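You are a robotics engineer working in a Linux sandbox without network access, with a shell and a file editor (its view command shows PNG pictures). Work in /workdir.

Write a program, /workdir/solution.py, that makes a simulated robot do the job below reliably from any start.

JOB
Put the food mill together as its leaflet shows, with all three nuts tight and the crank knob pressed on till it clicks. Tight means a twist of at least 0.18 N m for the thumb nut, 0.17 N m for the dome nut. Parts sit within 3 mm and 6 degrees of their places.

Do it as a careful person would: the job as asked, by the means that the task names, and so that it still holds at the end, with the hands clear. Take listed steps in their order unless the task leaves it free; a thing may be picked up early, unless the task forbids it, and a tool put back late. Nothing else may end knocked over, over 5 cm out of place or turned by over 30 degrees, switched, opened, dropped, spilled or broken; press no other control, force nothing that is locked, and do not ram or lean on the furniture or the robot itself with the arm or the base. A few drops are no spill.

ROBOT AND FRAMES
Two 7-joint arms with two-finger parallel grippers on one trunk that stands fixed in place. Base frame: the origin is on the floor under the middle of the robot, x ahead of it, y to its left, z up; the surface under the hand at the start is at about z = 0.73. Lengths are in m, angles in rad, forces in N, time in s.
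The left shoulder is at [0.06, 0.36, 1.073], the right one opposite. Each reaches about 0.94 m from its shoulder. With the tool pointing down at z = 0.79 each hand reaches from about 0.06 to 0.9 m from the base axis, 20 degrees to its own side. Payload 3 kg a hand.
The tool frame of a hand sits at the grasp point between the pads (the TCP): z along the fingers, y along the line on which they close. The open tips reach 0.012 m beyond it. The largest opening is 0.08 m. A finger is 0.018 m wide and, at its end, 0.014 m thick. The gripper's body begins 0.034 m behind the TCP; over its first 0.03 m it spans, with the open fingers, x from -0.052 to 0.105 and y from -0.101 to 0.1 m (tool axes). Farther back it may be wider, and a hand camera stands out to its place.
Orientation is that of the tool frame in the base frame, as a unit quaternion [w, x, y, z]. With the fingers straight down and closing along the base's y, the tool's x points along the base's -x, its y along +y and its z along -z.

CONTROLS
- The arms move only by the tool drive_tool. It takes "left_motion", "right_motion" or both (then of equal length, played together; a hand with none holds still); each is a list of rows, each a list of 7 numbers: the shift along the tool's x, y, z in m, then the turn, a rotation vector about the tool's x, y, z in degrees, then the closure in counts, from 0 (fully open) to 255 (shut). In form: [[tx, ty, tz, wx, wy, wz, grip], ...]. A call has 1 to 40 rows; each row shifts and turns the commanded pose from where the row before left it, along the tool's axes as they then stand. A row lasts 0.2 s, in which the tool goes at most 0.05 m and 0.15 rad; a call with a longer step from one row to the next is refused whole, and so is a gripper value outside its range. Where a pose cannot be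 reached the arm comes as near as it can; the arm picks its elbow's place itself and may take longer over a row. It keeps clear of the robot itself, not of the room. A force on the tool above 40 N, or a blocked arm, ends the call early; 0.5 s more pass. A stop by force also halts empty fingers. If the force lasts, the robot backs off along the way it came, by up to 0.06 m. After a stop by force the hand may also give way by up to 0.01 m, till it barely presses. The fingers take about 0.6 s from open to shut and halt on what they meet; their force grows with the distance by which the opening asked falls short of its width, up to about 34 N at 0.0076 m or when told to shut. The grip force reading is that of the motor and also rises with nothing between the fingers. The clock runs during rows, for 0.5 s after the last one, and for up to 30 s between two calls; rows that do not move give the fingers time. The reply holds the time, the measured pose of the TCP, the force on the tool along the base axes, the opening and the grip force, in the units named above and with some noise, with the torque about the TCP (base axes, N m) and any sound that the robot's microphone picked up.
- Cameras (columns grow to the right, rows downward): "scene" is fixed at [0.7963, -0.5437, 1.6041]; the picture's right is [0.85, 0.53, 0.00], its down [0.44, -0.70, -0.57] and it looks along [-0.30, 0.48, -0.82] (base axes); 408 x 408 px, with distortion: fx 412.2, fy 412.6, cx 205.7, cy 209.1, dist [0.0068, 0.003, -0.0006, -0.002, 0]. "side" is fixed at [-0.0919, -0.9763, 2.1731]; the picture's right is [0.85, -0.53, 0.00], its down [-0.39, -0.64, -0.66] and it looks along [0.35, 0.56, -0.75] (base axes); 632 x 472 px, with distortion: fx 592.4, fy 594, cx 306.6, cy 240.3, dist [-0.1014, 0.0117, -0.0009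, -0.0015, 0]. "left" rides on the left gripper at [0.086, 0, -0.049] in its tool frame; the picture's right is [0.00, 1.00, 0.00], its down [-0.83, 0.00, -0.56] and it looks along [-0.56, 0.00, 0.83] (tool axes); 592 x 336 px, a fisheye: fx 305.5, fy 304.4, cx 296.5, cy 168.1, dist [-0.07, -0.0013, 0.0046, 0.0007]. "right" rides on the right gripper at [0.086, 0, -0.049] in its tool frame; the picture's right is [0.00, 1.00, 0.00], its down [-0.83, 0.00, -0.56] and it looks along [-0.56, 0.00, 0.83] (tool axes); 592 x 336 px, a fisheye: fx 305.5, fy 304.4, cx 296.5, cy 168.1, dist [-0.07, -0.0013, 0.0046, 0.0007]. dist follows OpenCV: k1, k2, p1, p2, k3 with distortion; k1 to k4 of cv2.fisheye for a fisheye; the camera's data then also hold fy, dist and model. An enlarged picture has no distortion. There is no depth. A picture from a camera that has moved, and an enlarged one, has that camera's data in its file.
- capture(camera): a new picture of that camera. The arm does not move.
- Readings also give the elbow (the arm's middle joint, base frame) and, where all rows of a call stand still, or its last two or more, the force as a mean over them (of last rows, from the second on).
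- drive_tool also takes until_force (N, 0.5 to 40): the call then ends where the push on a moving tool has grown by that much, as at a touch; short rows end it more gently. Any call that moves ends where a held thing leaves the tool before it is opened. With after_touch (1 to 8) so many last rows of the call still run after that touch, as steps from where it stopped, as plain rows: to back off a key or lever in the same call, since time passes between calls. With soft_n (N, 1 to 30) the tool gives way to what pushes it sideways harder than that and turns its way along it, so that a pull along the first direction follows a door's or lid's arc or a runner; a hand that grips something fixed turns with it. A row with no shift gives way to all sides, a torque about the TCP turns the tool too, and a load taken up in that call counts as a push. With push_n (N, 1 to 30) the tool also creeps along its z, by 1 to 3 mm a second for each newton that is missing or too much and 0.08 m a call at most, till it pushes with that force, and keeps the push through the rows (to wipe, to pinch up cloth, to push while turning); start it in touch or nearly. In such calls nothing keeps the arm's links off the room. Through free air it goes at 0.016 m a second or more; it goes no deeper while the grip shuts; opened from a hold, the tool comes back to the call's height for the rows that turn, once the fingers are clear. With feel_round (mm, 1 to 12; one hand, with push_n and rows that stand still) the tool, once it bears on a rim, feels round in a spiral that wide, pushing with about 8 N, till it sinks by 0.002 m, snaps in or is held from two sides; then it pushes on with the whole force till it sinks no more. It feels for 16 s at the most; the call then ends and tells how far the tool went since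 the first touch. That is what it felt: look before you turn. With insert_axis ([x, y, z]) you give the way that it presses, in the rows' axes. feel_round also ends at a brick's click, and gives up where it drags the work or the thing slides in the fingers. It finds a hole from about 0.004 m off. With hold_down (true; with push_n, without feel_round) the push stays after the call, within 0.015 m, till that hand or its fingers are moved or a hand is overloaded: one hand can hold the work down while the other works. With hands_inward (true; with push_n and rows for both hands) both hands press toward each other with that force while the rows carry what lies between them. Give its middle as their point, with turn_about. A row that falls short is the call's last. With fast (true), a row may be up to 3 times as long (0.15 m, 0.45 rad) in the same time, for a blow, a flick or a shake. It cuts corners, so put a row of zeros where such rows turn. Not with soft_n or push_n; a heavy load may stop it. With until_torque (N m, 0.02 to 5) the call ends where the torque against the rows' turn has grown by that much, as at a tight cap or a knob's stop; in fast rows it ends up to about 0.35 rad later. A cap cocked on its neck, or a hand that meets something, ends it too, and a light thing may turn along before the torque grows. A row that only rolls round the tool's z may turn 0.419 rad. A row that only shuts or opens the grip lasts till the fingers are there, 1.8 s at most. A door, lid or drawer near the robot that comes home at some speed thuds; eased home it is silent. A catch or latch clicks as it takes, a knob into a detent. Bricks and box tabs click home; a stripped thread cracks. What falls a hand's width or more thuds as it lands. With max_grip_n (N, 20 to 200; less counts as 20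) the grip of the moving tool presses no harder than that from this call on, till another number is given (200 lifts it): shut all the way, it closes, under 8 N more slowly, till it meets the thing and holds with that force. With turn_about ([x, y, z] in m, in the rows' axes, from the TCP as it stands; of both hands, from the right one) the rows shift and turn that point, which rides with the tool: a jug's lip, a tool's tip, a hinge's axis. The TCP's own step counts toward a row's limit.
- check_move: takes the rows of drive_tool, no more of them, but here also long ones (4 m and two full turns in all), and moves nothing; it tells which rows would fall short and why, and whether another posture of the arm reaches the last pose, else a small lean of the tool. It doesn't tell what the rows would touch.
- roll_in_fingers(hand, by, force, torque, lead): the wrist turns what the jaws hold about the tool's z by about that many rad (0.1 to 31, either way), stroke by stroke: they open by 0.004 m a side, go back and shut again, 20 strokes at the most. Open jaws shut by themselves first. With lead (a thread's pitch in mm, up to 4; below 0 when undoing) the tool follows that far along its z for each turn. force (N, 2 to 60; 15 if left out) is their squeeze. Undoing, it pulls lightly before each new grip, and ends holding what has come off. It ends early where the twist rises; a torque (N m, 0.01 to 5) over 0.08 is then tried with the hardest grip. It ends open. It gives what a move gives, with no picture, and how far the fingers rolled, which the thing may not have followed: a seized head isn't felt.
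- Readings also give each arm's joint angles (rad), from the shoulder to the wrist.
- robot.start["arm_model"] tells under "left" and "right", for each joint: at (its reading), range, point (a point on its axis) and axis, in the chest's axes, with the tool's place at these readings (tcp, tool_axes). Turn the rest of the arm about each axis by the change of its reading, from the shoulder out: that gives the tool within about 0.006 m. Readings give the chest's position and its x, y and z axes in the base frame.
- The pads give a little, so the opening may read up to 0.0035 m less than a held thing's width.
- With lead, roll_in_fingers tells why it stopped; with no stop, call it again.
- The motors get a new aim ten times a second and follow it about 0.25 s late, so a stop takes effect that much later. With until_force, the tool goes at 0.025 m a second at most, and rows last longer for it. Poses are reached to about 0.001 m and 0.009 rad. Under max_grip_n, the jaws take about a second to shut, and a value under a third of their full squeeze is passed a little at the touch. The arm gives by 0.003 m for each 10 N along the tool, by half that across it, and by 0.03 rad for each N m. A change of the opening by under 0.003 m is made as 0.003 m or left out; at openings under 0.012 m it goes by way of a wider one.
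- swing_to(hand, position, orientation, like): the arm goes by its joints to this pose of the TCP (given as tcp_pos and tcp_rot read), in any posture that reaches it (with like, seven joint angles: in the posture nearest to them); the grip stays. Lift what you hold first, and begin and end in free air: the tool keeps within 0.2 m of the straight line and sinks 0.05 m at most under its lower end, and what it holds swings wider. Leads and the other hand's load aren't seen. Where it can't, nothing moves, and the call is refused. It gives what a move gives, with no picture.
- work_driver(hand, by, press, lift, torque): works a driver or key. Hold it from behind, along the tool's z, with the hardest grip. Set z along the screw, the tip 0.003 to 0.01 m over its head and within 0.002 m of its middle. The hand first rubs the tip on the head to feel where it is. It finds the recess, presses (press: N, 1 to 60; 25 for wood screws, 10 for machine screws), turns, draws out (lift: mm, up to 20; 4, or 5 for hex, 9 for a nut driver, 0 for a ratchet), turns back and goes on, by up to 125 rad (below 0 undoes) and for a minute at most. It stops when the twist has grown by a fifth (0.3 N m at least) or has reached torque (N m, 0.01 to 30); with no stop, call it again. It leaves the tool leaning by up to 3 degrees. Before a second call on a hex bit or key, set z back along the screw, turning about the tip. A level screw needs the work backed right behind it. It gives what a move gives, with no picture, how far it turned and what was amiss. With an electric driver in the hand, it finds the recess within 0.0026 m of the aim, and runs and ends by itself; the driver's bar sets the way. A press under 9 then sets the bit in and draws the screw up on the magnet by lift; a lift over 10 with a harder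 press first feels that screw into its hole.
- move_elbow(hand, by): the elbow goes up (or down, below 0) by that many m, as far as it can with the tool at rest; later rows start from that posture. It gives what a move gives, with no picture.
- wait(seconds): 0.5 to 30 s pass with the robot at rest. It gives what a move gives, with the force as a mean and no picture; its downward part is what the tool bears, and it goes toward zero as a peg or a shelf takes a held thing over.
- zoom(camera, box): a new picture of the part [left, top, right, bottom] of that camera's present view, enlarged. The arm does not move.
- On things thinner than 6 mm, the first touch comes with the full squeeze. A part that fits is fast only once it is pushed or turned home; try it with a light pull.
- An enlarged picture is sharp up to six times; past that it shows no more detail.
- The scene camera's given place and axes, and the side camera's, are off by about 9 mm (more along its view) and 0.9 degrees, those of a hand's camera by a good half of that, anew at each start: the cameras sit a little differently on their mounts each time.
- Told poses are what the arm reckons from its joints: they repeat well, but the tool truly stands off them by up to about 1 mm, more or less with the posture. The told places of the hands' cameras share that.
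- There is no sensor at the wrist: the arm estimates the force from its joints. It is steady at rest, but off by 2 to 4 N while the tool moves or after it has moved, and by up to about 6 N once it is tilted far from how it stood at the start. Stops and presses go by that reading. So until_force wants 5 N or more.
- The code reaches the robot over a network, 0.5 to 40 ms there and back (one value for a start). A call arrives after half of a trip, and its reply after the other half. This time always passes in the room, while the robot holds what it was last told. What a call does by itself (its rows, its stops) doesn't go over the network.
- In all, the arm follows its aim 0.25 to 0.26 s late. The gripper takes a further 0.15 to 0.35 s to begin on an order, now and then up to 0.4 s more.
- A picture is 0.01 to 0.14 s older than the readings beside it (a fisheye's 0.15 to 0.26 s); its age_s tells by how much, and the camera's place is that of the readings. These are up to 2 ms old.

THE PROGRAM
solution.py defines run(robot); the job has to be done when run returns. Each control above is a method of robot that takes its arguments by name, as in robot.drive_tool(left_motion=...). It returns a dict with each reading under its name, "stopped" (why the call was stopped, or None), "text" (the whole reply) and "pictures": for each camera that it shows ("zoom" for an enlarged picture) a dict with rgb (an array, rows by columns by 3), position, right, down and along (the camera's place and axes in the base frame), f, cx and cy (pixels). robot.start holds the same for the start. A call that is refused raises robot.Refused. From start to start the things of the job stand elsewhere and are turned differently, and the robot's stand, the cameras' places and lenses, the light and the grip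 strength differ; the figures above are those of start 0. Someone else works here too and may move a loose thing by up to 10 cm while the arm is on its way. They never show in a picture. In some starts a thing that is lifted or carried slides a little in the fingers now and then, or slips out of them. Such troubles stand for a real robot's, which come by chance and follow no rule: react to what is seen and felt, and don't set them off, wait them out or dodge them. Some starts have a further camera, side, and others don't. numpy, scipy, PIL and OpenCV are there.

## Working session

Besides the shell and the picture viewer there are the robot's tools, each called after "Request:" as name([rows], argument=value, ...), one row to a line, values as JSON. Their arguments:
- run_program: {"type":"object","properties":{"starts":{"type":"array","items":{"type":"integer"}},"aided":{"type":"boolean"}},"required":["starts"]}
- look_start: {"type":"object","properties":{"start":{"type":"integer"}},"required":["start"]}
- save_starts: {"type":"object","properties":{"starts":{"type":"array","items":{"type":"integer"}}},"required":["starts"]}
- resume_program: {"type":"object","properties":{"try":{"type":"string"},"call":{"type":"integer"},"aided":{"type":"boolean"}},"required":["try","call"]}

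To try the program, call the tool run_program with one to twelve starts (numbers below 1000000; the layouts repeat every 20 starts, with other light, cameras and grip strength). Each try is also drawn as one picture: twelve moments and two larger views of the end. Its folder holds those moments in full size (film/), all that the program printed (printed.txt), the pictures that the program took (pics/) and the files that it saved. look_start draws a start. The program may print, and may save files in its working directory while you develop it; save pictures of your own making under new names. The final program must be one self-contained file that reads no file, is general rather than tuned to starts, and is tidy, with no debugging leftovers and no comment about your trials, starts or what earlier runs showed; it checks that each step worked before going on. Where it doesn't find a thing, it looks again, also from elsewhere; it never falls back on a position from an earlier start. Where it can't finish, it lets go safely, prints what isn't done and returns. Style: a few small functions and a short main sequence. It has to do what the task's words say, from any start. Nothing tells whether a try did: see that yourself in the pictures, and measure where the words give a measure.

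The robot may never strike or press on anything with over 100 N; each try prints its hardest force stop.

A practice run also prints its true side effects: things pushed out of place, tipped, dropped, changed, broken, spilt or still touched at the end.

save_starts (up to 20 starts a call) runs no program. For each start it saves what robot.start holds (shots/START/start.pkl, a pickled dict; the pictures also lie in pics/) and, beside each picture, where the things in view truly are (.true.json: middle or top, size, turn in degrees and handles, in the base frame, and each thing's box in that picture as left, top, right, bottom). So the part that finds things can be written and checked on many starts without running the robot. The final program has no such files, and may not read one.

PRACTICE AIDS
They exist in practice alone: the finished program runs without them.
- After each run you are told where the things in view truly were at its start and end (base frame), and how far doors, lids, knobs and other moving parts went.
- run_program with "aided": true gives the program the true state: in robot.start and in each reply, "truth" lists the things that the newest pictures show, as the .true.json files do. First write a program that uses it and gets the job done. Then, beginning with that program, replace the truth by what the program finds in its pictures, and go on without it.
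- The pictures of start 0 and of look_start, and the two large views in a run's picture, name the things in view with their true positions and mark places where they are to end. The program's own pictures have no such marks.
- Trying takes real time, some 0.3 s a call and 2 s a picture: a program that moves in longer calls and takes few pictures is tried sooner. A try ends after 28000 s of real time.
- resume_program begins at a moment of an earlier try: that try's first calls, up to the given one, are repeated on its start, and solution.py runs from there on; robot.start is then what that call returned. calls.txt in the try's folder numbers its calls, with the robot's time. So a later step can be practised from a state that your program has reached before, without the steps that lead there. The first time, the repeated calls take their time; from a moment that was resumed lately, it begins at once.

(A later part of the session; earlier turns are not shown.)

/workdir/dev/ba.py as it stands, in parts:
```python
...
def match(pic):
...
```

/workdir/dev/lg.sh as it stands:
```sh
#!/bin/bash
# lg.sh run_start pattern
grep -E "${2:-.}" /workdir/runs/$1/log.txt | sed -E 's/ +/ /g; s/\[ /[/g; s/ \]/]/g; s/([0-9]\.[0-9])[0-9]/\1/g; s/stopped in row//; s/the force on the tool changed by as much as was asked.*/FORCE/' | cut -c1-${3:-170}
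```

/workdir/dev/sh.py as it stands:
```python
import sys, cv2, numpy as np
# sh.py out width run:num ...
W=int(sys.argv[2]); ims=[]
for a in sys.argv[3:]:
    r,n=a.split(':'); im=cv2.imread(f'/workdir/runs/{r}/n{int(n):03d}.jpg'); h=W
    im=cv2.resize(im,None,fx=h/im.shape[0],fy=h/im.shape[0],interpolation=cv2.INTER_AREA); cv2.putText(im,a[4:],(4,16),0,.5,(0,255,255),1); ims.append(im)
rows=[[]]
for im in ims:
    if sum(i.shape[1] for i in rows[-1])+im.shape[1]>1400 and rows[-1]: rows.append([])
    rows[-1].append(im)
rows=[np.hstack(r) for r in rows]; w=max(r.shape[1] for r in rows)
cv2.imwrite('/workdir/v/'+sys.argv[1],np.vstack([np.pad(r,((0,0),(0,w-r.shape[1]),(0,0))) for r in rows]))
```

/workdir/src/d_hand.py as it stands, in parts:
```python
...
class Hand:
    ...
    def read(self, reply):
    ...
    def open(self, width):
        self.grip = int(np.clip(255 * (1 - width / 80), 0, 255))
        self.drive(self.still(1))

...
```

Request:
run_program(starts=[105,116,117,119,109,92,94,95])

```text
start 105: the program ran to its end; ended at 2523 s after 750 calls; force stops 0; side effects: none; picture: runs/053_start105/film.png
truly, at the start (base frame, m): mill hopper middle [0.666, -0.131, 0.799], turned -89.0 degrees; sieve disc middle [0.725, 0.225, 0.757], turned 90.0 degrees; paddle rotor middle [0.725, 0.075, 0.797], turned -90.0 degrees; cross bar middle [0.625, 0.15, 0.751], turned -90.0 degrees; bearing bush middle [0.56, 0.04, 0.747], turned 90.0 degrees; crank arm middle [0.56, 0.221, 0.763], turned -90.0 degrees; thumb nut middle [0.492, 0.294, 0.747], turned 99.0 degrees; thumb nut middle [0.503, 0.031, 0.747], turned 2.0 degrees; dome nut middle [0.446, 0.21, 0.738], turned -105.0 degrees; crank knob middle [0.56, 0.105, 0.761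], turned 90.0 degrees; shaker beaker middle [0.68, 0.37, 0.796], turned -90.0 degrees; sealing ring middle [0.577, 0.375, 0.75], turned 90.0 degrees; mixing wheel middle [0.492, 0.375, 0.754], turned 90.0 degrees; shaker lid middle [0.577, 0.468, 0.766], turned 90.0 degrees; drying board middle [0.537, 0.42, 0.739], turned -90.0 degrees; spout cap middle [0.492, 0.46, 0.748], turned 90.0 degrees
truly, at the end (base frame, m): mill hopper middle [0.666, -0.131, 0.799], turned -89.0 degrees; sieve disc middle [0.7, -0.13, 0.787], turned 59.0 degrees; paddle rotor middle [0.702, -0.13, 0.835], turned -98.0 degrees; cross bar middle [0.701, -0.13, 0.856], turned -88.0 degrees; bearing bush middle [0.702, -0.131, 0.861], turned -16.0 degrees; crank arm middle [0.738, -0.132, 0.882], turned -3.0 degrees; thumb nut middle [0.704, -0.23, 0.866], turned 37.0 degrees; thumb nut middle [0.699, -0.03, 0.866], turned -20.0 degrees; dome nut middle [0.704, -0.13, 0.887], turned -177.0 degrees; crank knob middle [0.773, -0.134, 0.896], turned 54.0 degrees; goat cheese round middle [0.467, 0.673, 0.748], turned 90.0 degrees; goat cheese round middle [0.467, 0.739, 0.748], turned 90.0 degrees; spout cap middle [0.492, 0.46, 0.748], turned 90.0 degrees; goat cheese round middle [0.467, 0.805, 0.748], turned 90.0 degrees; lamb patty middle [0.567, 0.707, 0.747], turned 90.0 degrees; shaker lid middle [0.577, 0.468, 0.766], turned 90.0 degrees
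Trouble: the paddle rotor has slipped out of the fingers.
Trouble: the cross bar has slipped out of the fingers.
Trouble: the bearing bush has been moved.
Trouble: the crank arm has slipped out of the fingers.
Trouble: the crank arm has slipped out of the fingers.
The food mill is assembled.

start 116: the program ran to its end; ended at 2063 s after 629 calls; force stops 0; side effects: none; picture: runs/053_start116/film.png
truly, at the start (base frame, m): mill hopper middle [0.617, -0.28, 0.799], turned -91.0 degrees; sieve disc middle [0.675, 0.075, 0.757], turned 90.0 degrees; paddle rotor middle [0.675, -0.075, 0.797], turned -90.0 degrees; cross bar middle [0.575, 0.0, 0.751], turned -90.0 degrees; bearing bush middle [0.511, -0.097, 0.747], turned 50.0 degrees; crank arm middle [0.507, 0.142, 0.76], turned -111.0 degrees; thumb nut middle [0.426, 0.019, 0.747], turned -165.0 degrees; thumb nut middle [0.394, -0.063, 0.737], turned 76.0 degrees; dome nut middle [0.394, 0.116, 0.738], turned -53.0 degrees; crank knob middle [0.51, -0.045, 0.761], turned 90.0 degrees; shaker beaker middle [0.63, 0.22, 0.796], turned -90.0 degrees; sealing ring middle [0.527, 0.225, 0.75], turned 90.0 degrees; mill parts board middle [0.58, 0.0, 0.744], turned -90.0 degrees; tea towel middle [0.538, -0.579, 0.759], its own corners [[0.688, -0.533, 0.737], [0.55, -0.557, 0.737], [0.418, -0.653, 0.748], [0.509, -0.592, 0.788]], 19% lying open; shaker lid middle [0.527, 0.318, 0.766], turned 90.0 degrees
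truly, at the end (base frame, m): mill hopper middle [0.615, -0.281, 0.799], turned -92.0 degrees; sieve disc middle [0.65, -0.281, 0.787], turned 87.0 degrees; paddle rotor middle [0.651, -0.282, 0.835], turned -96.0 degrees; cross bar middle [0.651, -0.282, 0.856], turned -92.0 degrees; bearing bush middle [0.652, -0.282, 0.861], turned 16.0 degrees; crank arm middle [0.687, -0.282, 0.882], turned 0.0 degrees; thumb nut middle [0.647, -0.382, 0.866], turned 88.0 degrees; thumb nut middle [0.654, -0.182, 0.866], turned 71.0 degrees; dome nut middle [0.654, -0.282, 0.887], turned -116.0 degrees; crank knob middle [0.722, -0.282, 0.896], turned 62.0 degrees; goat cheese round middle [0.417, 0.589, 0.748], turned 90.0 degrees; goat cheese round middle [0.417, 0.655, 0.748], turned 90.0 degrees; goat cheese round middle [0.417, 0.523, 0.748], turned 90.0 degrees; tomato slice middle [0.417, 0.734, 0.746], turned 140.0 degrees; topping board middle [0.417, 0.715, 0.735], turned -90.0 degrees; tea towel middle [0.538, -0.579, 0.759], its own corners [[0.688, -0.533, 0.737], [0.55, -0.557, 0.737], [0.418, -0.653, 0.748], [0.509, -0.592, 0.788]], 19% lying open
Trouble: the thumb nut is not yet home.
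Trouble: the crank arm has slipped out of the fingers.
The food mill is assembled.

start 117: the program ran to its end; ended at 2534 s after 847 calls; force stops 0; side effects: none; picture: runs/053_start117/film.png
truly, at the start (base frame, m): mill hopper middle [0.444, -0.246, 0.799], turned 95.0 degrees; sieve disc middle [0.525, 0.125, 0.757], turned 90.0 degrees; paddle rotor middle [0.525, -0.025, 0.797], turned -90.0 degrees; cross bar middle [0.425, 0.05, 0.751], turned -90.0 degrees; bearing bush middle [0.358, -0.093, 0.747], turned -10.0 degrees; crank arm middle [0.313, 0.193, 0.755], turned 6.0 degrees; thumb nut middle [0.307, -0.051, 0.747], turned -166.0 degrees; thumb nut middle [0.455, 0.211, 0.737], turned 89.0 degrees; dome nut middle [0.255, 0.116, 0.744], turned -95.0 degrees; crank knob middle [0.362, -0.025, 0.753], turned -1.0 degrees; mill parts board middle [0.43, 0.05, 0.744], turned -90.0 degrees; shaker beaker middle [0.48, 0.27, 0.796], turned -90.0 degrees; tea towel middle [0.388, -0.529, 0.759], its own corners [[0.538, -0.484, 0.737], [0.4, -0.507, 0.737], [0.268, -0.603, 0.748], [0.359, -0.542, 0.788]], 19% lying open; food mill leaflet middle [0.765, -0.22, 0.863], turned -93.0 degrees; wooden tray middle [0.41, -0.505, 0.747], turned -90.0 degrees; sealing ring middle [0.377, 0.275, 0.75], turned 90.0 degrees
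truly, at the end (base frame, m): mill hopper middle [0.448, -0.245, 0.799], turned 91.0 degrees; sieve disc middle [0.414, -0.246, 0.787], turned 67.0 degrees; paddle rotor middle [0.414, -0.246, 0.835], turned -86.0 degrees; cross bar middle [0.413, -0.246, 0.856], turned -89.0 degrees; bearing bush middle [0.414, -0.246, 0.86], turned 56.0 degrees; crank arm middle [0.381, -0.252, 0.883], turned -170.0 degrees; thumb nut middle [0.415, -0.346, 0.866], turned 116.0 degrees; thumb nut middle [0.41, -0.146, 0.866], turned 32.0 degrees; dome nut middle [0.414, -0.246, 0.887], turned 11.0 degrees; crank knob middle [0.363, -0.022, 0.753], turned -9.0 degrees; mill parts board middle [0.429, 0.053, 0.744], turned -91.0 degrees; lamb patty middle [0.367, 0.607, 0.747], turned 90.0 degrees; goat cheese round middle [0.267, 0.639, 0.748], turned 90.0 degrees; goat cheese round middle [0.267, 0.573, 0.748], turned 90.0 degrees; goat cheese round middle [0.267, 0.705, 0.748], turned 90.0 degrees; mushroom cap middle [0.37, 0.711, 0.745], turned -170.0 degrees
Trouble: the paddle rotor has slipped out of the fingers.
Trouble: the dome nut has slipped out of the fingers.
Trouble: the fingers met something on the way to the crank knob.
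Trouble: the right hand did not get where it was sent.
Trouble: the right hand did not get where it was sent.
Trouble: the right hand did not get where it was sent.
Trouble: the right hand did not get where it was sent.
Trouble: the right hand did not get where it was sent.
Trouble: the right hand did not get where it was sent.
Giving up: the crank knob could not be fitted. Not fitted: crank knob

start 119: the program ran to its end; ended at 2333 s after 693 calls; force stops 0; side effects: none; picture: runs/053_start119/film.png
truly, at the start (base frame, m): mill hopper middle [0.65, -0.077, 0.799], turned -91.0 degrees; sieve disc middle [0.725, 0.275, 0.757], turned 90.0 degrees; paddle rotor middle [0.725, 0.125, 0.797], turned -90.0 degrees; cross bar middle [0.625, 0.2, 0.751], turned -90.0 degrees; bearing bush middle [0.56, 0.09, 0.747], turned 90.0 degrees; crank arm middle [0.534, 0.295, 0.759], turned 8.0 degrees; thumb nut middle [0.45, 0.116, 0.737], turned 57.0 degrees; thumb nut middle [0.51, 0.122, 0.747], turned 17.0 degrees; dome nut middle [0.626, 0.354, 0.744], turned -145.0 degrees; crank knob middle [0.56, 0.155, 0.761], turned 90.0 degrees; tea towel middle [0.588, -0.379, 0.759], its own corners [[0.738, -0.333, 0.737], [0.6, -0.357, 0.737], [0.468, -0.453, 0.748], [0.559, -0.392, 0.788]], 19% lying open; wooden tray middle [0.61, -0.355, 0.747], turned -90.0 degrees; mixing wheel middle [0.492, 0.425, 0.754], turned 90.0 degrees; shaker beaker middle [0.68, 0.42, 0.796], turned -90.0 degrees; sealing ring middle [0.577, 0.425, 0.75], turned 90.0 degrees; shaker lid middle [0.577, 0.518, 0.766], turned 90.0 degrees
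truly, at the end (base frame, m): mill hopper middle [0.649, -0.077, 0.799], turned -90.0 degrees; sieve disc middle [0.683, -0.077, 0.787], turned 63.0 degrees; paddle rotor middle [0.685, -0.076, 0.835], turned -96.0 degrees; cross bar middle [0.685, -0.076, 0.856], turned -90.0 degrees; bearing bush middle [0.686, -0.076, 0.861], turned 18.0 degrees; crank arm middle [0.722, -0.076, 0.881], turned 0.0 degrees; thumb nut middle [0.684, -0.177, 0.866], turned 53.0 degrees; thumb nut middle [0.685, 0.023, 0.866], turned -6.0 degrees; dome nut middle [0.688, -0.076, 0.887], turned -12.0 degrees; crank knob middle [0.757, -0.076, 0.895], turned 60.0 degrees; goat cheese round middle [0.467, 0.723, 0.748], turned 90.0 degrees; spout cap middle [0.492, 0.51, 0.748], turned 90.0 degrees; goat cheese round middle [0.467, 0.789, 0.748], turned 90.0 degrees; shaker lid middle [0.577, 0.518, 0.766], turned 90.0 degrees; mixing wheel middle [0.492, 0.425, 0.754], turned 90.0 degrees; goat cheese round middle [0.467, 0.855, 0.748], turned 90.0 degrees
Trouble: the crank arm has slipped out of the fingers.
The food mill is assembled.

start 109: the program ran to its end; ended at 2309 s after 733 calls; force stops 0; side effects: none; picture: runs/053_start109/film.png
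truly, at the start (base frame, m): mill hopper middle [0.609, -0.174, 0.799], turned -83.0 degrees; sieve disc middle [0.719, 0.2, 0.757], turned 91.0 degrees; paddle rotor middle [0.722, 0.051, 0.797], turned -89.0 degrees; cross bar middle [0.621, 0.124, 0.751], turned -89.0 degrees; bearing bush middle [0.558, 0.012, 0.747], turned 91.0 degrees; crank arm middle [0.58, 0.293, 0.745], turned 7.0 degrees; thumb nut middle [0.508, 0.038, 0.747], turned 30.0 degrees; thumb nut middle [0.453, 0.051, 0.74], turned 21.0 degrees; dome nut middle [0.549, 0.12, 0.748], turned -170.0 degrees; crank knob middle [0.558, 0.067, 0.753], turned 42.0 degrees; tea towel middle [0.588, -0.479, 0.759], its own corners [[0.737, -0.434, 0.737], [0.6, -0.457, 0.737], [0.468, -0.553, 0.748], [0.559, -0.492, 0.788]], 19% lying open; shaker beaker middle [0.68, 0.32, 0.796], turned -90.0 degrees; wooden tray middle [0.61, -0.455, 0.747], turned -90.0 degrees; mixing wheel middle [0.484, 0.346, 0.754], turned 91.0 degrees; sealing ring middle [0.569, 0.348, 0.75], turned 91.0 degrees; shaker lid middle [0.567, 0.44, 0.766], turned 91.0 degrees
truly, at the end (base frame, m): mill hopper middle [0.609, -0.175, 0.799], turned -83.0 degrees; sieve disc middle [0.644, -0.172, 0.787], turned 59.0 degrees; paddle rotor middle [0.645, -0.172, 0.835], turned -90.0 degrees; cross bar middle [0.644, -0.171, 0.856], turned -84.0 degrees; bearing bush middle [0.645, -0.172, 0.861], turned -29.0 degrees; crank arm middle [0.68, -0.168, 0.882], turned 6.0 degrees; thumb nut middle [0.633, -0.071, 0.866], turned 3.0 degrees; thumb nut middle [0.656, -0.27, 0.866], turned -12.0 degrees; dome nut middle [0.646, -0.172, 0.887], turned 61.0 degrees; crank knob middle [0.714, -0.165, 0.897], turned -14.0 degrees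; goat cheese round middle [0.467, 0.623, 0.748], turned 90.0 degrees; goat cheese round middle [0.467, 0.689, 0.748], turned 90.0 degrees; goat cheese round middle [0.467, 0.755, 0.748], turned 90.0 degrees; spout cap middle [0.482, 0.431, 0.748], turned 91.0 degrees; lamb patty middle [0.567, 0.657, 0.747], turned 90.0 degrees; tomato slice middle [0.467, 0.834, 0.746], turned 140.0 degrees
Trouble: the dome nut has slipped out of the fingers.
Trouble: the crank knob has slipped out of the fingers.
The food mill is assembled.

start 92: the program ran to its end; ended at 1887 s after 575 calls; force stops 0; side effects: none; picture: runs/053_start92/film.png
truly, at the start (base frame, m): mill hopper middle [0.543, -0.302, 0.799], turned -89.0 degrees; sieve disc middle [0.625, 0.075, 0.757], turned 90.0 degrees; paddle rotor middle [0.625, -0.075, 0.797], turned -90.0 degrees; cross bar middle [0.525, 0.0, 0.751], turned -90.0 degrees; bearing bush middle [0.464, -0.139, 0.747], turned -49.0 degrees; crank arm middle [0.465, 0.149, 0.759], turned 115.0 degrees; thumb nut middle [0.354, 0.037, 0.74], turned -44.0 degrees; thumb nut middle [0.467, 0.066, 0.747], turned 154.0 degrees; dome nut middle [0.409, 0.047, 0.748], turned 38.0 degrees; crank knob middle [0.472, -0.079, 0.753], turned 108.0 degrees; shaker beaker middle [0.58, 0.22, 0.796], turned -90.0 degrees; mill parts board middle [0.53, 0.0, 0.744], turned -90.0 degrees; sealing ring middle [0.477, 0.225, 0.75], turned 90.0 degrees; tea towel middle [0.488, -0.579, 0.759], its own corners [[0.637, -0.534, 0.737], [0.5, -0.557, 0.737], [0.368, -0.653, 0.748], [0.459, -0.592, 0.788]], 19% lying open; wooden tray middle [0.51, -0.555, 0.747], turned -90.0 degrees; mixing wheel middle [0.392, 0.225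, 0.754], turned 90.0 degrees
truly, at the end (base frame, m): mill hopper middle [0.544, -0.303, 0.799], turned -90.0 degrees; sieve disc middle [0.578, -0.303, 0.787], turned 72.0 degrees; paddle rotor middle [0.58, -0.304, 0.835], turned -95.0 degrees; cross bar middle [0.58, -0.304, 0.856], turned -90.0 degrees; bearing bush middle [0.581, -0.304, 0.861], turned -90.0 degrees; crank arm middle [0.617, -0.304, 0.882], turned 0.0 degrees; thumb nut middle [0.58, -0.203, 0.866], turned -79.0 degrees; thumb nut middle [0.579, -0.403, 0.866], turned 62.0 degrees; dome nut middle [0.583, -0.304, 0.887], turned -57.0 degrees; crank knob middle [0.652, -0.304, 0.896], turned -10.0 degrees; goat cheese round middle [0.367, 0.589, 0.748], turned 90.0 degrees; goat cheese round middle [0.367, 0.523, 0.748], turned 90.0 degrees; tea towel middle [0.488, -0.579, 0.759], its own corners [[0.637, -0.534, 0.737], [0.5, -0.557, 0.737], [0.368, -0.653, 0.748], [0.459, -0.592, 0.788]], 19% lying open; topping board middle [0.367, 0.715, 0.735], turned -90.0 degrees; lamb patty middle [0.467, 0.557, 0.747], turned 90.0 degrees; mushroom cap middle [0.47, 0.661, 0.745], turned -170.0 degrees
The food mill is assembled.

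start 94: the program ran to its end; ended at 2245 s after 658 calls; force stops 1, the hardest at 44 N; side effects: none; picture: runs/053_start94/film.png
truly, at the start (base frame, m): mill hopper middle [0.507, -0.196, 0.799], turned -87.0 degrees; sieve disc middle [0.575, 0.175, 0.757], turned 90.0 degrees; paddle rotor middle [0.575, 0.025, 0.797], turned -90.0 degrees; cross bar middle [0.475, 0.1, 0.751], turned -90.0 degrees; bearing bush middle [0.488, -0.043, 0.747], turned -167.0 degrees; crank arm middle [0.402, 0.221, 0.762], turned 149.0 degrees; thumb nut middle [0.319, 0.233, 0.747], turned 122.0 degrees; thumb nut middle [0.319, -0.015, 0.747], turned -114.0 degrees; dome nut middle [0.293, 0.051, 0.738], turned -133.0 degrees; crank knob middle [0.426, 0.04, 0.753], turned 67.0 degrees; shaker beaker middle [0.53, 0.32, 0.796], turned -90.0 degrees; mill parts board middle [0.48, 0.1, 0.744], turned -90.0 degrees; sealing ring middle [0.427, 0.325, 0.75], turned 90.0 degrees
truly, at the end (base frame, m): mill hopper middle [0.508, -0.196, 0.799], turned -87.0 degrees; sieve disc middle [0.543, -0.195, 0.787], turned 73.0 degrees; paddle rotor middle [0.544, -0.194, 0.835], turned -89.0 degrees; cross bar middle [0.544, -0.194, 0.856], turned -87.0 degrees; bearing bush middle [0.545, -0.193, 0.861], turned -123.0 degrees; crank arm middle [0.58, -0.189, 0.882], turned 7.0 degrees; thumb nut middle [0.539, -0.094, 0.866], turned 112.0 degrees; thumb nut middle [0.549, -0.294, 0.866], turned 171.0 degrees; dome nut middle [0.547, -0.193, 0.887], turned -65.0 degrees; crank knob middle [0.615, -0.185, 0.896], turned 14.0 degrees; goat cheese round middle [0.317, 0.623, 0.748], turned 90.0 degrees; goat cheese round middle [0.317, 0.689, 0.748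], turned 90.0 degrees; lamb patty middle [0.417, 0.657, 0.747], turned 90.0 degrees; goat cheese round middle [0.317, 0.755, 0.748], turned 90.0 degrees; tea towel middle [0.438, -0.479, 0.759], its own corners [[0.588, -0.433, 0.737], [0.45, -0.457, 0.737], [0.318, -0.553, 0.748], [0.409, -0.492, 0.788]], 19% lying open; lamb patty middle [0.5, 0.657, 0.747], turned 160.0 degrees
Trouble: the nut is no longer between the fingers.
The food mill is assembled.

start 95: the program ran to its end; ended at 2181 s after 666 calls; force stops 0; side effects: none; picture: runs/053_start95/film.png
truly, at the start (base frame, m): mill hopper middle [0.57, -0.194, 0.799], turned -86.0 degrees; sieve disc middle [0.675, 0.175, 0.757], turned 90.0 degrees; paddle rotor middle [0.675, 0.025, 0.797], turned -90.0 degrees; cross bar middle [0.575, 0.1, 0.751], turned -90.0 degrees; bearing bush middle [0.51, -0.01, 0.747], turned 90.0 degrees; crank arm middle [0.401, 0.072, 0.745], turned -94.0 degrees; thumb nut middle [0.457, 0.272, 0.743], turned 147.0 degrees; thumb nut middle [0.512, 0.164, 0.747], turned -143.0 degrees; dome nut middle [0.429, -0.012, 0.748], turned 161.0 degrees; crank knob middle [0.529, 0.059, 0.753], turned 161.0 degrees; shaker beaker middle [0.63, 0.32, 0.796], turned -90.0 degrees; tea towel middle [0.538, -0.479, 0.759], its own corners [[0.687, -0.434, 0.737], [0.55, -0.457, 0.737], [0.418, -0.553, 0.748], [0.509, -0.492, 0.788]], 19% lying open; wooden tray middle [0.56, -0.455, 0.747], turned -90.0 degrees; sealing ring middle [0.527, 0.325, 0.75], turned 90.0 degrees; shaker lid middle [0.527, 0.418, 0.766], turned 90.0 degrees; mill parts board middle [0.58, 0.1, 0.744], turned -90.0 degrees
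truly, at the end (base frame, m): mill hopper middle [0.571, -0.196, 0.799], turned -88.0 degrees; sieve disc middle [0.605, -0.194, 0.787], turned 78.0 degrees; paddle rotor middle [0.607, -0.195, 0.835], turned -94.0 degrees; cross bar middle [0.607, -0.195, 0.856], turned -88.0 degrees; bearing bush middle [0.608, -0.195, 0.861], turned 56.0 degrees; crank arm middle [0.643, -0.194, 0.882], turned 2.0 degrees; thumb nut middle [0.61, -0.295, 0.866], turned 132.0 degrees; thumb nut middle [0.603, -0.095, 0.866], turned 146.0 degrees; dome nut middle [0.61, -0.195, 0.887], turned 40.0 degrees; crank knob middle [0.679, -0.193, 0.896], turned 4.0 degrees; goat cheese round middle [0.417, 0.623, 0.748], turned 90.0 degrees; goat cheese round middle [0.417, 0.689, 0.748], turned 90.0 degrees; goat cheese round middle [0.417, 0.755, 0.748], turned 90.0 degrees; lamb patty middle [0.517, 0.657, 0.747], turned 90.0 degrees; tomato slice middle [0.417, 0.834, 0.746], turned 140.0 degrees; topping board middle [0.417, 0.815, 0.735], turned -90.0 degrees
The food mill is assembled.
```

```bash
cd /workdir; dev/lg.sh 053_start117 "." 520 | sed -n '/sightings crank knob/,$p' | grep -vE "\] mill |measure" | head -24; echo; dev/lg.sh 053_start94 "." 200 | grep -B6 -A8 -E "TROUBLE|passed its limit" | grep -v "stopped.*FORCE" | cut -c1-190 | head -50; echo;  dev/lg.sh 053_start116 "." 200 | grep -B14 "thumb nut is not yet" | cut -c1-190
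```

```text
[2451] sightings crank knob [(0.8, 363, -22, 752), (0.4, 207, 431, 738), (0.3, 209, -141, 741), (0.3, 214, -212, 744)]
[2477] inspect crank knob [362.6 -22.9 752.1]/[79.2 54.7 -87.6] 0.9 tilt 84.2 [363.0 -22.2 751.6]/[62.9 83.6 -115.4] #116
[2477] plan lay right 70.6 22.3 54 28 (74.8 [24.2 -22.7 0.]) 0
[2477] planned 117 6.3
[2496] pregrasp crank knob [362.5 -22.9 752.2]/[79.6 53.1 -86.6] 0.9 [-0.0 0.0 0.0] [0.1 0.4 -0.1] #118
[2498] stopped right [331.4 -45.5 790.3]/[-90. 116.8 7.5]  3 (right hand): the arm was blocked (forearm on something outside); the com
[2502] stopped right [350.1 -37.7 766.7]/[-89.7 116.7 7.2]  19 (right hand): the arm was blocked (forearm on something outside); the co
[2502] at grasp [-1.0 3.2 -7.4]/[-0.2 0. -0.2]
[2502] TROUBLE the fingers met something on the way to the crank knob
[2511] travel right [336.4 -144.8 979.3]/[-79.6 130.9 9.9] [330. -620. 1100.]/[0. 180. 0.] time_s: 2511.0 left_tcp_pos: [0.398, 0.602, 1.103] left_tcp_rot: [-0.01, -0.01, 1.0, 0.0] left_force: [-0.2, 0.8, -0.1] left_ft_torque: [-0.1, 0.0, 0.2] left_opening: 0.0 left_grip_force: 23.7 left_joint angles: [-0.21, -0.68, -0.49, 2.51, -0.23, 1.24, -0.55] left_elbow: [-0.011, 0.349, 1.32] right_tcp_pos: [0.364, -0.148, 0.993] right_tcp_rot: [0.29, -0.55, 0.8, 0.03] rig
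[2513] travel right [336.5 -144.9 979.3]/[-79.5 130.9 9.9] [330. -620. 1100.]/[0. 180. 0.] time_s: 2512.9 left_tcp_pos: [0.399, 0.6, 1.104] left_tcp_rot: [-0.01, -0.01, 1.0, 0.0] left_force: [-0.2, 0.6, 0.0] left_ft_torque: [-0.1, 0.0, 0.2] left_opening: 0.0 left_grip_force: 23.4 left_joint angles: [-0.21, -0.68, -0.49, 2.51, -0.23, 1.24, -0.55] left_elbow: [-0.011, 0.349, 1.32] right_tcp_pos: [0.365, -0.149, 0.993] right_tcp_rot: [0.29, -0.54, 0.8, 0.03] right_
[2513] TROUBLE the right hand did not get where it was sent
[2514] travel right [336.5 -144.9 979.3]/[-79.5 130.9 9.9] [330. -620. 1100.]/[0. 180. 0.] time_s: 2514.5 left_tcp_pos: [0.399, 0.6, 1.104] left_tcp_rot: [-0.01, -0.01, 1.0, 0.0] left_force: [-0.2, 0.4, 0.0] left_ft_torque: [-0.1, 0.0, 0.2] left_opening: 0.0 left_grip_force: 23.9 left_joint angles: [-0.21, -0.68, -0.49, 2.51, -0.23, 1.24, -0.55] left_elbow: [-0.011, 0.349, 1.32] right_tcp_pos: [0.365, -0.149, 0.993] right_tcp_rot: [0.29, -0.54, 0.8, 0.03] right_f
[2516] travel right [336.5 -144.9 979.3]/[-79.5 130.9 9.9] [330. -620. 1100.]/[0. 180. 0.] time_s: 2516.3 left_tcp_pos: [0.399, 0.6, 1.104] left_tcp_rot: [-0.01, -0.01, 1.0, 0.0] left_force: [-0.3, 0.6, -0.2] left_ft_torque: [-0.1, 0.0, 0.2] left_opening: 0.0 left_grip_force: 24.2 left_joint angles: [-0.21, -0.68, -0.49, 2.51, -0.23, 1.24, -0.55] left_elbow: [-0.011, 0.349, 1.32] right_tcp_pos: [0.365, -0.149, 0.993] right_tcp_rot: [0.29, -0.54, 0.8, 0.03] right_
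[2516] TROUBLE the right hand did not get where it was sent
[2518] travel right [336.5 -144.9 979.3]/[-79.5 130.9 9.9] [330. -620. 1100.]/[0. 180. 0.] time_s: 2518.0 left_tcp_pos: [0.399, 0.6, 1.104] left_tcp_rot: [-0.01, -0.01, 1.0, 0.0] left_force: [-0.1, 0.4, -0.1] left_ft_torque: [-0.0, 0.0, 0.2] left_opening: 0.0 left_grip_force: 23.6 left_joint angles: [-0.21, -0.68, -0.49, 2.51, -0.23, 1.24, -0.55] left_elbow: [-0.011, 0.349, 1.32] right_tcp_pos: [0.365, -0.149, 0.993] right_tcp_rot: [0.29, -0.54, 0.8, 0.03] right
[2520] travel right [336.5 -144.9 979.3]/[-79.5 130.9 9.9] [330. -620. 1100.]/[0. 180. 0.] time_s: 2519.8 left_tcp_pos: [0.399, 0.6, 1.104] left_tcp_rot: [-0.01, -0.01, 1.0, 0.0] left_force: [-0.2, 0.5, -0.1] left_ft_torque: [-0.1, 0.0, 0.2] left_opening: 0.0 left_grip_force: 23.8 left_joint angles: [-0.21, -0.68, -0.49, 2.51, -0.23, 1.24, -0.55] left_elbow: [-0.011, 0.349, 1.32] right_tcp_pos: [0.365, -0.149, 0.993] right_tcp_rot: [0.29, -0.54, 0.8, 0.03] right
[2520] TROUBLE the right hand did not get where it was sent
[2522] travel right [336.5 -144.9 979.3]/[-79.5 130.9 9.9] [330. -620. 1100.]/[0. 180. 0.] time_s: 2521.5 left_tcp_pos: [0.399, 0.6, 1.104] left_tcp_rot: [-0.01, -0.01, 1.0, 0.0] left_force: [-0.3, 0.5, -0.1] left_ft_torque: [-0.1, 0.0, 0.2] left_opening: 0.0 left_grip_force: 23.4 left_joint angles: [-0.21, -0.68, -0.49, 2.51, -0.23, 1.24, -0.55] left_elbow: [-0.011, 0.349, 1.32] right_tcp_pos: [0.365, -0.149, 0.993] right_tcp_rot: [0.29, -0.54, 0.8, 0.03] right
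[2523] travel right [336.5 -144.9 979.3]/[-79.5 130.9 9.9] [330. -620. 1100.]/[0. 180. 0.] time_s: 2523.3 left_tcp_pos: [0.399, 0.6, 1.103] left_tcp_rot: [-0.01, -0.01, 1.0, 0.0] left_force: [-0.4, 0.5, 0.0] left_ft_torque: [-0.1, 0.0, 0.2] left_opening: 0.0 left_grip_force: 23.7 left_joint angles: [-0.21, -0.68, -0.49, 2.51, -0.23, 1.24, -0.55] left_elbow: [-0.011, 0.349, 1.32] right_tcp_pos: [0.365, -0.149, 0.993] right_tcp_rot: [0.29, -0.54, 0.8, 0.03] right_f
[2523] TROUBLE the right hand did not get where it was sent
[2525] travel right [336.5 -144.9 979.3]/[-79.5 130.9 9.9] [330. -620. 1100.]/[0. 180. 0.] time_s: 2525.0 left_tcp_pos: [0.399, 0.6, 1.104] left_tcp_rot: [-0.01, -0.01, 1.0, 0.0] left_force: [-0.5, 0.5, 0.0] left_ft_torque: [-0.1, 0.0, 0.2] left_opening: 0.0 left_grip_force: 24.0 left_joint angles: [-0.21, -0.68, -0.49, 2.51, -0.23, 1.24, -0.55] left_elbow: [-0.011, 0.349, 1.32] right_tcp_pos: [0.365, -0.149, 0.993] right_tcp_rot: [0.29, -0.54, 0.8, 0.03] right_f
[2527] travel right [336.5 -144.9 979.3]/[-79.5 130.9 9.9] [330. -620. 1100.]/[0. 180. 0.] time_s: 2526.8 left_tcp_pos: [0.399, 0.6, 1.104] left_tcp_rot: [-0.01, -0.01, 1.0, 0.0] left_force: [-0.4, 0.6, 0.1] left_ft_torque: [-0.1, 0.0, 0.2] left_opening: 0.0 left_grip_force: 23.4 left_joint angles: [-0.21, -0.68, -0.49, 2.51, -0.23, 1.24, -0.55] left_elbow: [-0.011, 0.349, 1.32] right_tcp_pos: [0.365, -0.149, 0.993] right_tcp_rot: [0.29, -0.54, 0.8, 0.03] right_f
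[2527] TROUBLE the right hand did not get where it was sent

[1273] down 2 [-0.2 0.1 6.8]/[-0. -0.1 -0.1]
[1277] down 3 [0.3 0.2 6.7]/[-0. -0.1 -0.1]
[1301] stop -48.9 [-0.2 0.4 0.1]/[-0.2 -0. -0.1] [1.8, 0.82, -0.99, 2.08, 2.87, 0.45, -2.23] [0.019, 0.09, 1.25]
[1367] rolled 0.0 0.2 [0.8 -0.0 21.2] the grip shut on nothing
[1369] stopped right [547. -190.9 913.2]/[-179.3 5.4 -0.5]  8 (right hand): the force on the tool passed its limit at 44 N (the reading
[1369] TROUBLE the nut is no longer between the fingers
[1389] parked right [-0.09, -0.66, -0.69, 2.57, -0.36, 1.29, -0.45]
[1401] parked left [0.02, -0.77, -0.65, 2.57, -0.41, 1.28, -0.36]
[1409] mill [543.3 -194.5 729.6]/[-0. -0. 3.] 0.8 #70
[1409] measure paddle rotor [543.2 -195.3 830.6]/[1.5 -0. 87.4] 0.6 [-0.9 0.2 -1.0] [-0.9 0.2 -1.0]/[1. -1. -5.6] #71
[1409] measure crank arm [577.9 -195.7 874.2]/[-0.1 7.3 -1.8] 0.7 [1.1 1.5 1.8] [0.9 1.9 -1.7]/[-1.3 6.3 0.8] #72
[1409] measure dome nut [544.6 -194.8 891.8]/[0.6 -0.2 -2.6] 0.7 [0.3 1.5 6.7] [0.3 1.5 6.7]/[-0.4 -1.2 -0.] #73
[1448] stop -58.9 [0.3 0.9 -0.3]/[0.3 -0.2 0.1] [1.59, 0.6, -0.75, 2.08, 2.61, 0.63, -2.37] [0.11, 0.17, 1.251]
[1524] rolled 0.9 0.2 [0.2 0.4 -0.2] None

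[759] stopped right [650.7 -379.9 880.4]/[21.8 -175.9 2.5]  7 (right hand): FORCE
[759] down 0 [0.5 0.1 3.9]/[0.1 0. -0.2]
[783] rolled 4.9 0.2 [-1.2 -0.8 -1.0] None
[806] rolled 4.9 0.2 [-0.7 -0.8 -0.3] None
[830] rolled 4.9 0.2 [-0.1 0. -0.6] None
[853] rolled 4.9 0.2 [-0.1 0.2 -2.0] None
[876] rolled 4.9 0.2 [-1.1 -0.5 -1.6] None
[900] rolled 4.9 0.2 [0.2 0.4 -1.3] None
[923] rolled 4.9 0.2 [-0.1 -0.4 -0.8] None
[944] rolled 2.7 0.2 [0. -0.2 0.2] the twist at the wrist rose to the torque asked for
[955] rolled 0.8 0.5 [-0.1 0.2 0.2] None
[964] rolled 0.8 0.5 [-0.5 -0.5 0.2] None
[977] mill [650.7 -282.2 729.8]/[0. 0. -12.5] 0.5 #49
[977] measure thumb nut [632.3 -380.0 876.2]/[5.6 5.1 -12.5] 0.2 [3.2 0.4 9.9] [3.2 0.4 9.9]/[5. 5.7 -0.] #50
[977] TROUBLE the thumb nut is not yet home
```

```bash
cd /workdir; python - <<'E'
import glob,re,numpy as np
for f in sorted(glob.glob('runs/053_start*/log.txt')):
    L=open(f).read().split('\n'); i=[k for k,l in enumerate(L) if '] stop ' in l]
    if not i: continue
    T=[]; last=None
    for l in L[i[0]:]:
        m=re.match(r'\[(\d+)\] (stop |rolled)',l)
        if m:
            t=int(m[1])
            if m[2]=='rolled': T.append(t-last)
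            last=t
    print(f[5:-8], L[i[0]].split()[2], len(T), 'first', T[:4], 'slow(>14s):', sum(t>14 for t in T), L[i[0]][L[i[0]].rindex('[',0,L[i[0]].rindex('[')):])
E
grep "2511\] travel" runs/053_start117/log.txt | cut -c600-; grep -n -B6 -A3 " 1367" runs/053_start94/calls.txt; ls runs/053_start94/plan* | tail -2;  grep -n -B8 -A8 " 2498" runs/053_start117/calls.txt; python dev/sh.py a.png 300 053_start116:49
```

```text
053_start105 -37.45 48 first [42, 8, 10, 10] slow(>14s): 13 [1.203, 0.787, -0.572, 1.682, 2.819, 0.293, -2.433] [0.2, 0.122, 1.247]
053_start109 -42.27 48 first [7, 10, 10, 9] slow(>14s): 1 [1.95, 1.607, -1.349, 1.909, 2.686, 0.737, -1.271] [0.0181, 0.0369, 1.043]
053_start116 -47.39 49 first [6, 10, 9, 9] slow(>14s): 2 [1.801, 1.625, -1.358, 1.536, 2.569, 0.613, -1.173] [0.0669, 0.0351, 1.0381]
053_start117 -60.23 47 first [6, 10, 10, 9] slow(>14s): 3 [-0.771, -1.211, 1.902, 2.201, 2.752, 0.698, -1.695] [-0.1039, 0.091, 1.1591]
053_start119 -34.96 51 first [7, 10, 9, 10] slow(>14s): 3 [1.894, 1.593, -1.34, 2.018, 2.709, 0.766, -1.3] [0.0361, 0.0351, 1.0471]
053_start92 -51.86 49 first [7, 9, 10, 10] slow(>14s): 2 [1.965, 1.595, -1.344, 1.677, 2.615, 0.649, -1.23] [0.013, 0.038, 1.0467]
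053_start94 -48.94 53 first [66, 76, 10, 10] slow(>14s): 4 [1.81, 0.812, -0.939, 2.018, 2.817, 0.485, -2.213] [0.0619, 0.089, 1.255]
053_start95 -45.52 48 first [25, 8, 9, 10] slow(>14s): 11 [1.508, 0.777, -0.728, 1.831, 2.812, 0.384, -2.344] [0.132, 0.099, 1.2551]

393-393 1284.5 s drive_tool
394-394 1288.6 s drive_tool
395-395 1293.0 s drive_tool
396-396 1298.7 s drive_tool
397-397 1299.7 s move_elbow
398-398 1301.0 s drive_tool
399:399 1367.1 s roll_in_fingers
400-400 1369.2 s drive_tool
401-401 1371.3 s drive_tool
402-402 1372.9 s drive_tool
runs/053_start94/plan082.pkl
runs/053_start94/plan086.pkl
808-808 2471.6 s check_move
809-809 2476.6 s drive_tool
810-810 2476.6 s zoom
811-811 2483.2 s check_move
812-812 2487.2 s check_move
813-813 2487.9 s drive_tool
814-814 2495.7 s drive_tool
815-815 2495.7 s zoom
816:816 2498.1 s drive_tool
817-817 2502.3 s drive_tool
818-818 2504.4 s drive_tool
819-819 2506.5 s drive_tool
820-820 2509.5 s drive_tool
821-821 2511.0 s drive_tool
822-822 2512.1 s drive_tool
823-823 2512.9 s drive_tool
824-824 2513.8 s drive_tool
```

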